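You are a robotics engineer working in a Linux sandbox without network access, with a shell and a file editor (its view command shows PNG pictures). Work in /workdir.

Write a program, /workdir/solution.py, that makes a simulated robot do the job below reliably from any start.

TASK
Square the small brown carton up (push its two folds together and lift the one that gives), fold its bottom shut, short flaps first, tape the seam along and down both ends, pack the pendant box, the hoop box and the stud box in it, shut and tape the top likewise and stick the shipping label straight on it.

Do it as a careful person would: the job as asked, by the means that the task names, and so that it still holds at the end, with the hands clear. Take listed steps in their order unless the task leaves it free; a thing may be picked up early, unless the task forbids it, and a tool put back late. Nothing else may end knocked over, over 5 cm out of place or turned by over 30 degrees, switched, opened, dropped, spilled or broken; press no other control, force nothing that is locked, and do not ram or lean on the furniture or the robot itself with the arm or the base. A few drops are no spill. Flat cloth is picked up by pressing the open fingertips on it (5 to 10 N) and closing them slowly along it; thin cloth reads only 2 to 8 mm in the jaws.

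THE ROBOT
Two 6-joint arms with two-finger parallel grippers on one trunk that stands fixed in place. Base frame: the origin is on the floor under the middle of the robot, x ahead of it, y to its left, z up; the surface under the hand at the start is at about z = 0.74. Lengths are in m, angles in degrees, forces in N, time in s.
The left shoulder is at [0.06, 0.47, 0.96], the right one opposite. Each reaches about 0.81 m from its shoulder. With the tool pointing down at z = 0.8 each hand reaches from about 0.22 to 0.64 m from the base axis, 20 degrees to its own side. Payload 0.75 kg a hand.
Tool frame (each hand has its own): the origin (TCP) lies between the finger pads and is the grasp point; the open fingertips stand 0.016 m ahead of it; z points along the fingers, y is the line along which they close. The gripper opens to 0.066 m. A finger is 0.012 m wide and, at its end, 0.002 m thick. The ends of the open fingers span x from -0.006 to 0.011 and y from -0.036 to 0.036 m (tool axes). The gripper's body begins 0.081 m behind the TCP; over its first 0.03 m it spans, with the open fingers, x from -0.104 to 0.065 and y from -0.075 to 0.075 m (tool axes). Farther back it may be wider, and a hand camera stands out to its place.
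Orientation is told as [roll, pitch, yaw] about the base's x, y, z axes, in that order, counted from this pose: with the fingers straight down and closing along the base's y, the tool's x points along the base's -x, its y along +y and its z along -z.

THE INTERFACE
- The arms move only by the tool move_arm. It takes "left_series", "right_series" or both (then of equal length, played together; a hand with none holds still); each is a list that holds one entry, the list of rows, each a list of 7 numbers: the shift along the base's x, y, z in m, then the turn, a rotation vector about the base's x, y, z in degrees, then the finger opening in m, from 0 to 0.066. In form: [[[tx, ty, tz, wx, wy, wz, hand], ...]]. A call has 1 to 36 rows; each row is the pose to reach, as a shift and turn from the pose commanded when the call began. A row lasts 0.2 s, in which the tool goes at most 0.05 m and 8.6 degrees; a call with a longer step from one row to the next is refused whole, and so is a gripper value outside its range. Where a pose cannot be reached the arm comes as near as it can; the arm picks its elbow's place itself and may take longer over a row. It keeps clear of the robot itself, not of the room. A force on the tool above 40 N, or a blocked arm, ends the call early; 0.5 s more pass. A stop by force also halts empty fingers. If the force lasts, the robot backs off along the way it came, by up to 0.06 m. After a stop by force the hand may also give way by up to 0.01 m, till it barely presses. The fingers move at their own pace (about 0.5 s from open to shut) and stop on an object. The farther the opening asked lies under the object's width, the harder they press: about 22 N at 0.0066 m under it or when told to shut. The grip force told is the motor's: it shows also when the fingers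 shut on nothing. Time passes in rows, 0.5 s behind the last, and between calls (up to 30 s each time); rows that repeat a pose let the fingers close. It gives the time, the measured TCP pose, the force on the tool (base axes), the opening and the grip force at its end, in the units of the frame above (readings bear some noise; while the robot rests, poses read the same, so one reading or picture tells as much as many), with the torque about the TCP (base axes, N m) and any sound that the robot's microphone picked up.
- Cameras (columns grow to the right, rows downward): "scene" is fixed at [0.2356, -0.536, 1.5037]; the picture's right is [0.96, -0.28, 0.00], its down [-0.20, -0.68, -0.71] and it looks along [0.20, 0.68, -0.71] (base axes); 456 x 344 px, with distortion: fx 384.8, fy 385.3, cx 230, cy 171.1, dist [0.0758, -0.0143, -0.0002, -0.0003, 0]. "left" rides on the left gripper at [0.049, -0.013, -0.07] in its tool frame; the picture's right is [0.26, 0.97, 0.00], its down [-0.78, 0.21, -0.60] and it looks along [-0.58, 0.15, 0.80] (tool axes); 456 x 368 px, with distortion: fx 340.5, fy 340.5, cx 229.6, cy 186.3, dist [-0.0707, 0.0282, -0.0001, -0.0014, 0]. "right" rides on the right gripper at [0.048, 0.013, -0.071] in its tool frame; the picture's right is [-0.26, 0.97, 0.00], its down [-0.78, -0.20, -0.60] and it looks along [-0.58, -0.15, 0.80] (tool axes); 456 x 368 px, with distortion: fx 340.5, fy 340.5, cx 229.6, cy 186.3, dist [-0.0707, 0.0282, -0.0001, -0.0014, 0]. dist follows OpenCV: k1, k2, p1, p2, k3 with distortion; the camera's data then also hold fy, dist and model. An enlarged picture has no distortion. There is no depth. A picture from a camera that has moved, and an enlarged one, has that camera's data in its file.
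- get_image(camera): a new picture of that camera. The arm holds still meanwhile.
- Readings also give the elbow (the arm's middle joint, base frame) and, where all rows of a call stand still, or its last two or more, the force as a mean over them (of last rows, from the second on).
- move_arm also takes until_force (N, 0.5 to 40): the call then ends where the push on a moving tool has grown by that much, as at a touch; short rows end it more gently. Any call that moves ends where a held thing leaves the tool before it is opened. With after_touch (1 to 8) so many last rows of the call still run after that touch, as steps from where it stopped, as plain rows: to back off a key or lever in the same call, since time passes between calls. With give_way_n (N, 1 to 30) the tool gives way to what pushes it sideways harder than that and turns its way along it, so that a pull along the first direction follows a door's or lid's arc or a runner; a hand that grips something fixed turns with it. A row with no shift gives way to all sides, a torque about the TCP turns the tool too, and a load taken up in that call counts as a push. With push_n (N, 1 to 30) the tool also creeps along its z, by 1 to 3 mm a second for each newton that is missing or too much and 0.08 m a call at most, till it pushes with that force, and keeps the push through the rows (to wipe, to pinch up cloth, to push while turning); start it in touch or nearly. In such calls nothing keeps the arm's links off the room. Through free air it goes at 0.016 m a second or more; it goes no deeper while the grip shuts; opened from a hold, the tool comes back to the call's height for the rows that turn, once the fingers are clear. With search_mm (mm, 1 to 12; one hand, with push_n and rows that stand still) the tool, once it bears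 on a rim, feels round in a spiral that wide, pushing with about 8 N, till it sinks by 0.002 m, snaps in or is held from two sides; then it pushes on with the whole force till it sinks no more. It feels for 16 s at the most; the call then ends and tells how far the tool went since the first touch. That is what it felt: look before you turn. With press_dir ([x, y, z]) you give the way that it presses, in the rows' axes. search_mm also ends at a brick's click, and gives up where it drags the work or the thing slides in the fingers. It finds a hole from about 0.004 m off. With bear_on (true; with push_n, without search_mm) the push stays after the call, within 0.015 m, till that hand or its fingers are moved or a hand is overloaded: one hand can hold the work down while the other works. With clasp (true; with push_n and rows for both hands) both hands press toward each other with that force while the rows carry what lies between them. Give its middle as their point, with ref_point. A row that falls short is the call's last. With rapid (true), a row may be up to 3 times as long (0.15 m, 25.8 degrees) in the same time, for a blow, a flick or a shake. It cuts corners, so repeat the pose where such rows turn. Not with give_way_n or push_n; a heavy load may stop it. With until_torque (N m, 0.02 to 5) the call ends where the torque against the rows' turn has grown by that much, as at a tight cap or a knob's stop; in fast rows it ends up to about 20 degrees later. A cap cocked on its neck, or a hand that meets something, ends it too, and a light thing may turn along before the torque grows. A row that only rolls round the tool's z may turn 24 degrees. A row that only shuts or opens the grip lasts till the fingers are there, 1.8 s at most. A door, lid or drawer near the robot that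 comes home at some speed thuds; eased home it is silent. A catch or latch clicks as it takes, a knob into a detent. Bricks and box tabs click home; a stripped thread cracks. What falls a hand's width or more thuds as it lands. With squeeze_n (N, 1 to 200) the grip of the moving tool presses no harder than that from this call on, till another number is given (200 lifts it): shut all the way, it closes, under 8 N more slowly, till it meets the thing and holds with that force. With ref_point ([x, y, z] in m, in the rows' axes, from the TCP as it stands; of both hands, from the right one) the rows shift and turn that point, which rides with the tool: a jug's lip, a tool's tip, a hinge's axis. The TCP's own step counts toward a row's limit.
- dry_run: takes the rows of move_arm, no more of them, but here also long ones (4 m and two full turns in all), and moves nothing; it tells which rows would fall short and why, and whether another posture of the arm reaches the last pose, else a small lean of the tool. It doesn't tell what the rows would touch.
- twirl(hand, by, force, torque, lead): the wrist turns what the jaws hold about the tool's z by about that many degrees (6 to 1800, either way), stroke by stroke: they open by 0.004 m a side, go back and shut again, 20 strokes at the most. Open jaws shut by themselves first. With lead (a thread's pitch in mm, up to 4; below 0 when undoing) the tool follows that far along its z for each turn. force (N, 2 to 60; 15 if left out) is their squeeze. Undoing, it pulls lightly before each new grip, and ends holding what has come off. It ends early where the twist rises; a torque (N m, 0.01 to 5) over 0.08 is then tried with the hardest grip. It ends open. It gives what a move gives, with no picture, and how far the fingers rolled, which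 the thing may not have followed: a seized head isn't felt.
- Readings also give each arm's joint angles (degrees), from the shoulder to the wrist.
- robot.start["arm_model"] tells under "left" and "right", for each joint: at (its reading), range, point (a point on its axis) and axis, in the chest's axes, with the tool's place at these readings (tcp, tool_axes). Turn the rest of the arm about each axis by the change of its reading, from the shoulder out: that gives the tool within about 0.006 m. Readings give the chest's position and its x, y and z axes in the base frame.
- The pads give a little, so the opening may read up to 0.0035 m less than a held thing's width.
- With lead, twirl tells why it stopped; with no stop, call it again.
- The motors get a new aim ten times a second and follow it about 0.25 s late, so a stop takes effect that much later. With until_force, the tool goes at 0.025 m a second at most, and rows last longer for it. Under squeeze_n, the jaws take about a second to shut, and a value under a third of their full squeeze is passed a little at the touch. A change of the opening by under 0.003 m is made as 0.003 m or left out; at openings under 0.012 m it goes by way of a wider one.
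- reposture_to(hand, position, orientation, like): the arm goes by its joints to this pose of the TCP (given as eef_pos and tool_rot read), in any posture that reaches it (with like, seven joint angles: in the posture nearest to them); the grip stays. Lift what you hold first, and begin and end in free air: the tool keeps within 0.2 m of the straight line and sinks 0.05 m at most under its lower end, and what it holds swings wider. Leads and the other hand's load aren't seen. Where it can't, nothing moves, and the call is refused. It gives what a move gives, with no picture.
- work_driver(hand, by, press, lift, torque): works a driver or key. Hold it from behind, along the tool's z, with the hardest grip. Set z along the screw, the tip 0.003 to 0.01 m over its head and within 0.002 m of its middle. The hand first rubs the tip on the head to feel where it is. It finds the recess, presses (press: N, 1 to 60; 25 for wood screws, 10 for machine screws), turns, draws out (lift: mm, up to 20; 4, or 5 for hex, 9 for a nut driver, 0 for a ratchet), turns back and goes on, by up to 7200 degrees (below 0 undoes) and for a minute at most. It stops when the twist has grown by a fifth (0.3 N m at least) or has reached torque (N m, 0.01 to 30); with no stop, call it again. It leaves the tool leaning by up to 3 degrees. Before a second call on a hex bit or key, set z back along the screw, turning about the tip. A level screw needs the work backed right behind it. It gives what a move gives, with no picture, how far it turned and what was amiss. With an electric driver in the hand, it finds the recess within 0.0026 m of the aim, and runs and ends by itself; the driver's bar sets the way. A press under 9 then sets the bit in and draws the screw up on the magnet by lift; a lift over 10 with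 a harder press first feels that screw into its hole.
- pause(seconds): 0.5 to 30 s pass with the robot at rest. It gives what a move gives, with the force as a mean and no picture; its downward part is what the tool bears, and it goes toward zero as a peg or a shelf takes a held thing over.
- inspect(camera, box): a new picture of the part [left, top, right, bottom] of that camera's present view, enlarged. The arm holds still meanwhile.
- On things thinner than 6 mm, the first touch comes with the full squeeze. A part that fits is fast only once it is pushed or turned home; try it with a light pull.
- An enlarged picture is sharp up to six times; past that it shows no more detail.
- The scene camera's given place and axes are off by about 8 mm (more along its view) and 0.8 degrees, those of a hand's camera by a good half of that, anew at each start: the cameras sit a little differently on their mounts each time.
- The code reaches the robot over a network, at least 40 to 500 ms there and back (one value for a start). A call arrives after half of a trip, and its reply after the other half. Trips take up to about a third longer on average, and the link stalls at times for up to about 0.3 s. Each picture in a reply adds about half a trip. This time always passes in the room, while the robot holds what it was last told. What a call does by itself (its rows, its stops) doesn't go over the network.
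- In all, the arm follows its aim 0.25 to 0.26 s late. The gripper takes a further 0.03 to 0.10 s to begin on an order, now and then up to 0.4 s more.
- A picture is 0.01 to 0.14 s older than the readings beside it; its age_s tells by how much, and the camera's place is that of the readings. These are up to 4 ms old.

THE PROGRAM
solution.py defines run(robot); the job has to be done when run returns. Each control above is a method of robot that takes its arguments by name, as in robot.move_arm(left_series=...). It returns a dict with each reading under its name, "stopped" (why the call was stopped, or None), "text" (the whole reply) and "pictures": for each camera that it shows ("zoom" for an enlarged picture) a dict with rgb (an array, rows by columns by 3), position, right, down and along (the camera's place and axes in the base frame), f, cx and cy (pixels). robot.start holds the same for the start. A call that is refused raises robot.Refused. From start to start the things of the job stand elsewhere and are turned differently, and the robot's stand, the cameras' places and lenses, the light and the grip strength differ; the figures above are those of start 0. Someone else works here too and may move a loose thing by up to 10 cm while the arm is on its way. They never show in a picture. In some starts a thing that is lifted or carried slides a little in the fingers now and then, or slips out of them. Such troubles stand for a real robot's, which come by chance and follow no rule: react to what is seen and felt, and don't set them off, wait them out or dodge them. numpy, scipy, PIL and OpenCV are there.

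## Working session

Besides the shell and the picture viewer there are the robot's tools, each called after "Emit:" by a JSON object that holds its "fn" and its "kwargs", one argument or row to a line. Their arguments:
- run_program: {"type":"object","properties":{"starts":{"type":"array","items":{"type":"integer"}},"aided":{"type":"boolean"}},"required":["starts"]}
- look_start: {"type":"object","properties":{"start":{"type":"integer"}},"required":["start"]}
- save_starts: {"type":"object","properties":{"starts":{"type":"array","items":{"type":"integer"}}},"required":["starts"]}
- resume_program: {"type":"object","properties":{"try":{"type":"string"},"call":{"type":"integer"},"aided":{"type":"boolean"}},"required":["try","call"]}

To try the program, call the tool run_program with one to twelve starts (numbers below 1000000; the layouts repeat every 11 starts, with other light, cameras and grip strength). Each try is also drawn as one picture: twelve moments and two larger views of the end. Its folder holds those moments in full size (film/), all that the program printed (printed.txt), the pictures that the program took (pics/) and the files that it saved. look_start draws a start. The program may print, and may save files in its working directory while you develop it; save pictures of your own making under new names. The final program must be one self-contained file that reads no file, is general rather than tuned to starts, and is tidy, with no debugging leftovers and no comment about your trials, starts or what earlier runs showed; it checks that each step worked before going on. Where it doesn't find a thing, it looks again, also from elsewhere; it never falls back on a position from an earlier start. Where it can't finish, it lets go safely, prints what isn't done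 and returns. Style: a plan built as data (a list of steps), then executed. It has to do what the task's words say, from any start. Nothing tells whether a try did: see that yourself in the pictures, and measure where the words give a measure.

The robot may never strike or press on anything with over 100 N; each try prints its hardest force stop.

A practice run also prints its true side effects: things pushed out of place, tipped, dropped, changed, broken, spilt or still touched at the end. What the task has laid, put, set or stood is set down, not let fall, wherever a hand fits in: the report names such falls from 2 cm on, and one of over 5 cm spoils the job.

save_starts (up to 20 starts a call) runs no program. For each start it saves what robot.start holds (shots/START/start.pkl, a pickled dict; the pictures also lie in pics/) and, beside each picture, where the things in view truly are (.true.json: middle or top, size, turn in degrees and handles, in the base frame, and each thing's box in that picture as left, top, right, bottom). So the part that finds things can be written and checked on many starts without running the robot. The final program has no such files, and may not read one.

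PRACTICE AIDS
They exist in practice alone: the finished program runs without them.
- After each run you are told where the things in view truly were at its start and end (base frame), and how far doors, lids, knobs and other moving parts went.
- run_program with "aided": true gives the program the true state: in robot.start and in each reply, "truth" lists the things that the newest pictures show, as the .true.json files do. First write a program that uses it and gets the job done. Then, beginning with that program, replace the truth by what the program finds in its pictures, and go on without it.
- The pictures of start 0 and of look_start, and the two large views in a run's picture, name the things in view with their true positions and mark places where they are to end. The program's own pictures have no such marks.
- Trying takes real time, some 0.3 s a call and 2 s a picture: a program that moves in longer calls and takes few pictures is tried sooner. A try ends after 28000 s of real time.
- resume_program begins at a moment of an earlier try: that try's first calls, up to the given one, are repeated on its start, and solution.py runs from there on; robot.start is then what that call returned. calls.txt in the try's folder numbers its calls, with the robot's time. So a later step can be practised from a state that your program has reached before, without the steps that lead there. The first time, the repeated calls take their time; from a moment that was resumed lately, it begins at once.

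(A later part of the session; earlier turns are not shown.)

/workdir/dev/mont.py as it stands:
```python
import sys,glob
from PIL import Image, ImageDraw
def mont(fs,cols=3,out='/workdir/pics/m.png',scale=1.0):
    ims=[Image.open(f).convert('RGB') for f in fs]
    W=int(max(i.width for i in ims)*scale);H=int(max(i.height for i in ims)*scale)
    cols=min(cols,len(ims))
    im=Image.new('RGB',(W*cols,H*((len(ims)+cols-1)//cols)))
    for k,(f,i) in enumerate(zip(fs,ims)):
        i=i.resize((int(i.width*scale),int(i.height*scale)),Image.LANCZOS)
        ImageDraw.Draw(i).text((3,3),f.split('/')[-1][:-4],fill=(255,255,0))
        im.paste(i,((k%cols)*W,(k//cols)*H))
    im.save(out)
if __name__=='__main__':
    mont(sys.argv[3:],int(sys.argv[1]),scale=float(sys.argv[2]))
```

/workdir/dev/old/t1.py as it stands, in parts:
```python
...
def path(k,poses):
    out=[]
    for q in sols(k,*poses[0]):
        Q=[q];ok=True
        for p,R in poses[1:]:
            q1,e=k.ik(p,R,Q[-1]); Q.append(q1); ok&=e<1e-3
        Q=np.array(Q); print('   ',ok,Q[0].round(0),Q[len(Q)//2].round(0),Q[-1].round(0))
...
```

View /workdir/pics/m.png

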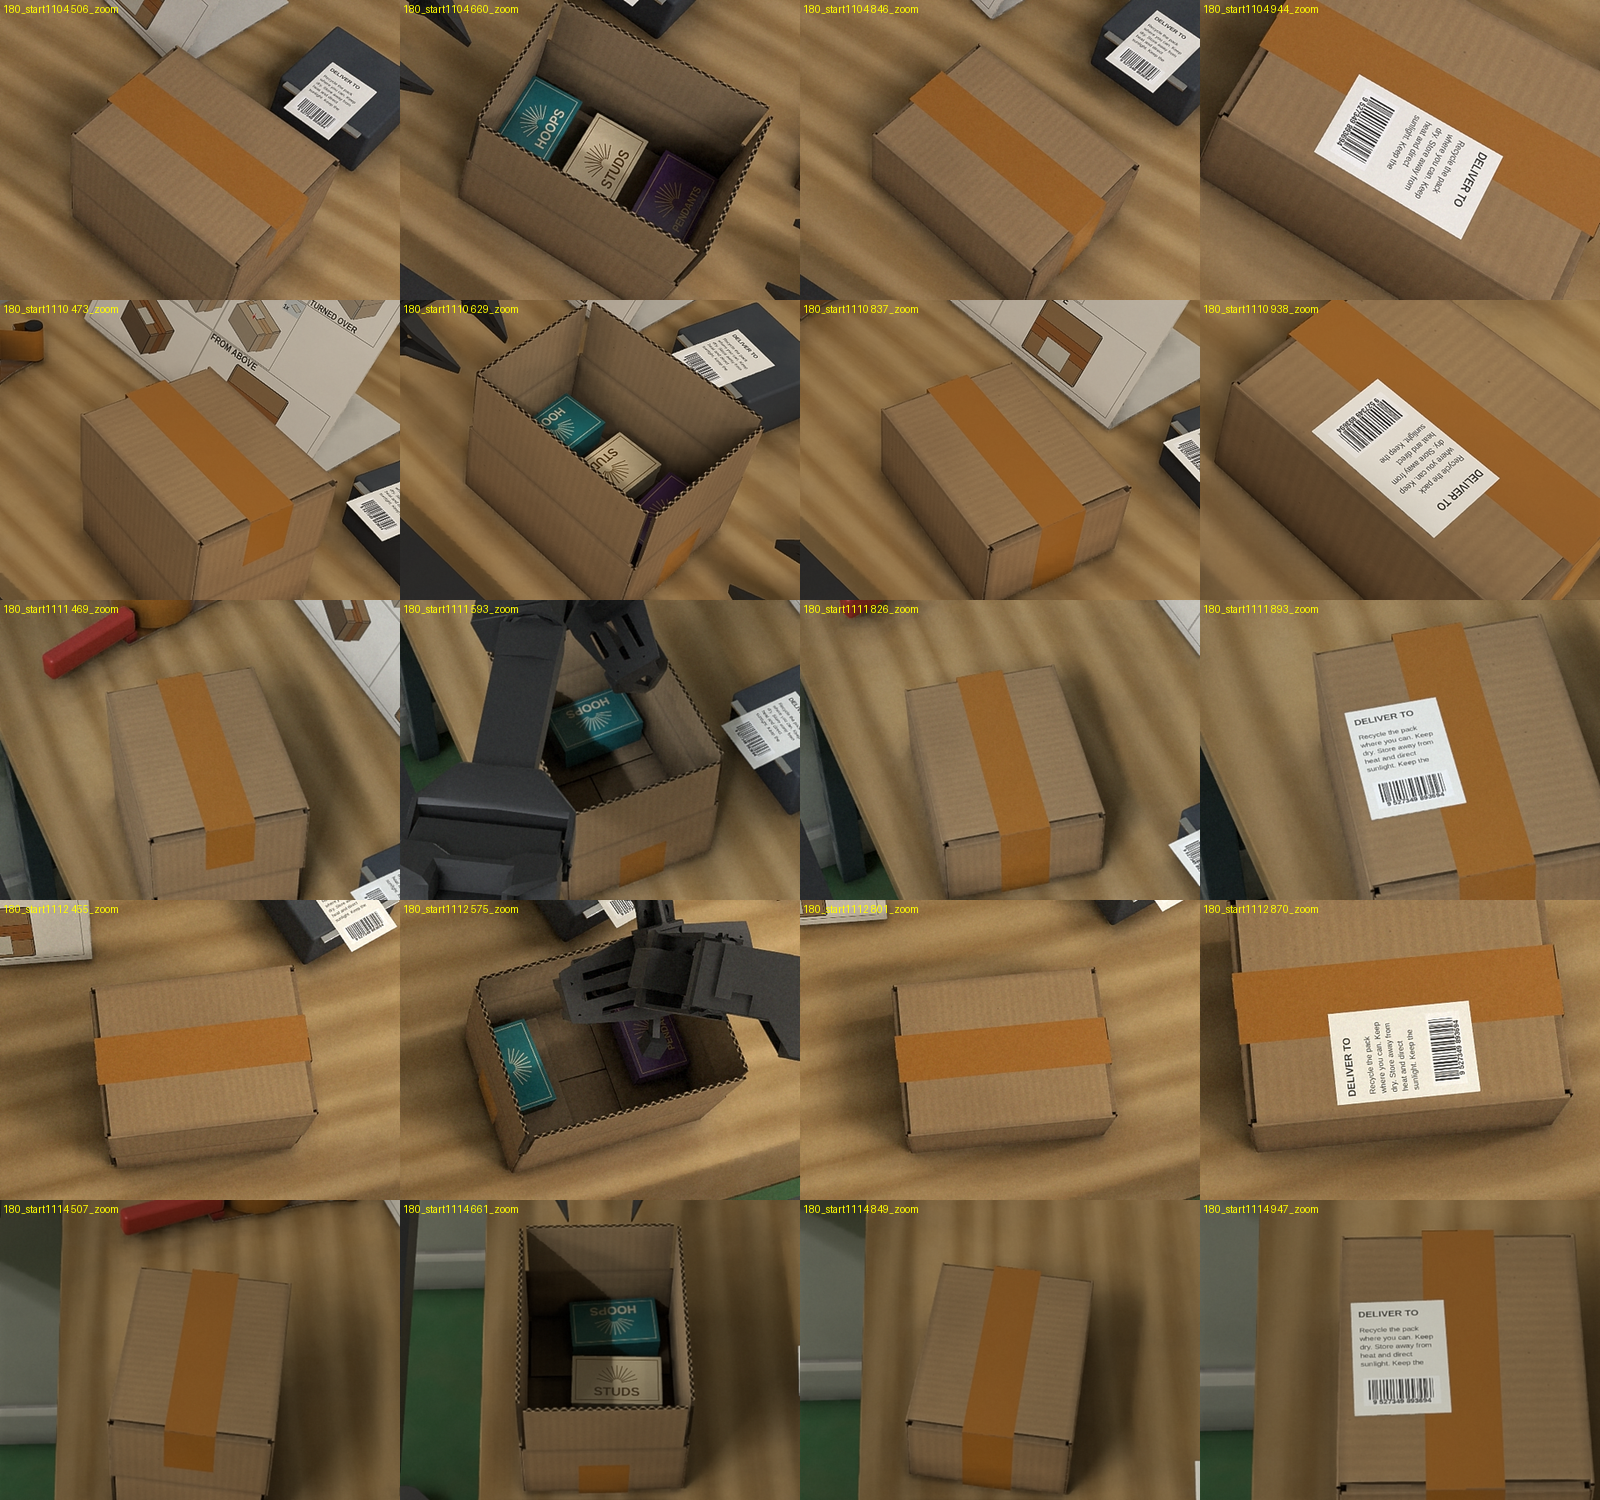

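```bash
cd /workdir && cat > /tmp/pend.py <<'EOF'
import glob,os,re,sys,cv2,numpy as np
sys.argv=['x']
packed={1105:676,1107:659,1108:719,1113:671}
for d in sorted(glob.glob('runs/179_*')+glob.glob('runs/180_*')):
    fs=sorted(glob.glob(d+'/pics/*.png'),key=lambda f:int(os.path.basename(f).split('_')[0]))
    last=None
    for f in fs[len(fs)//2:]:
        h=cv2.cvtColor(cv2.imread(f),cv2.COLOR_BGR2HSV); m=(h[...,0]>122)&(h[...,0]<150)&(h[...,1]>90)&(h[...,2]>25)
        if cv2.erode(m.astype(np.uint8),np.ones((3,3))).sum()>250: last=f
    print(last)
EOF
python3 /tmp/pend.py > /tmp/pend.txt; cat /tmp/pend.txt; cp pics/m.png pics/m180.png; cmp solution.py dev/solution_179.py && echo same; grep -n "open(\|pickle\|import " solution.py
```

```text
runs/179_start1105/pics/677_left.png
runs/179_start1106/pics/675_left.png
runs/179_start1107/pics/534_right.png
runs/179_start1108/pics/584_right.png
runs/179_start1109/pics/656_left.png
runs/179_start1113/pics/672_left.png
runs/180_start1104/pics/692_left.png
runs/180_start1110/pics/591_zoom.png
runs/180_start1111/pics/659_left.png
runs/180_start1112/pics/511_right.png
runs/180_start1114/pics/563_right.png
same
6:import contextlib
7:import copy
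8:import functools
9:import itertools
10:import re
12:import cv2
13:import numpy as np
14:from scipy.sparse import coo_matrix
15:from scipy.sparse.csgraph import connected_components
16:from scipy.spatial.transform import Rotation
```

```bash
cd /workdir && nextz(){ ls $1/pics/*_zoom.png | awk -F/ -v n=$2 '{split($NF,a,"_"); if (a[1]+0>n) print}' | sed -n "$3p"; }; python3 dev/mont.py 4 0.85 runs/179_start1105/pics/677_left.png runs/179_start1113/pics/672_left.png runs/180_start1111/pics/659_left.png $(nextz runs/180_start1111 593 2) $(nextz runs/180_start1112 575 2) $(ls runs/179_start1107/film/11_*) $(ls runs/179_start1108/film/11_*) $(ls runs/180_start1114/film/11_*)
```

```text
(no output)
```

View /workdir/pics/m.png

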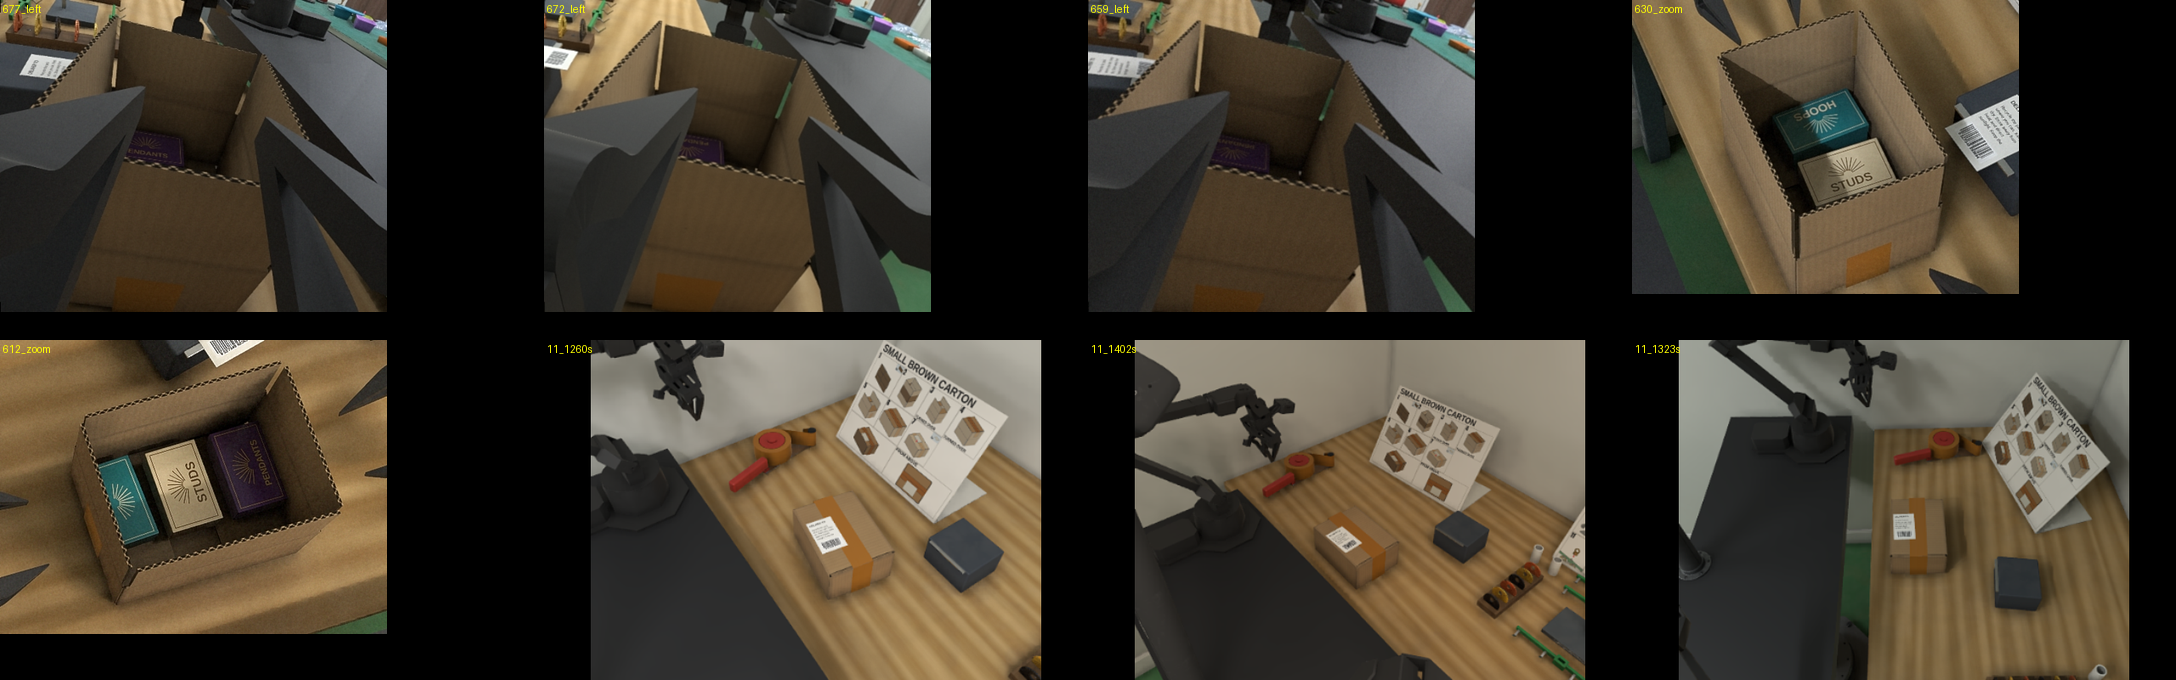

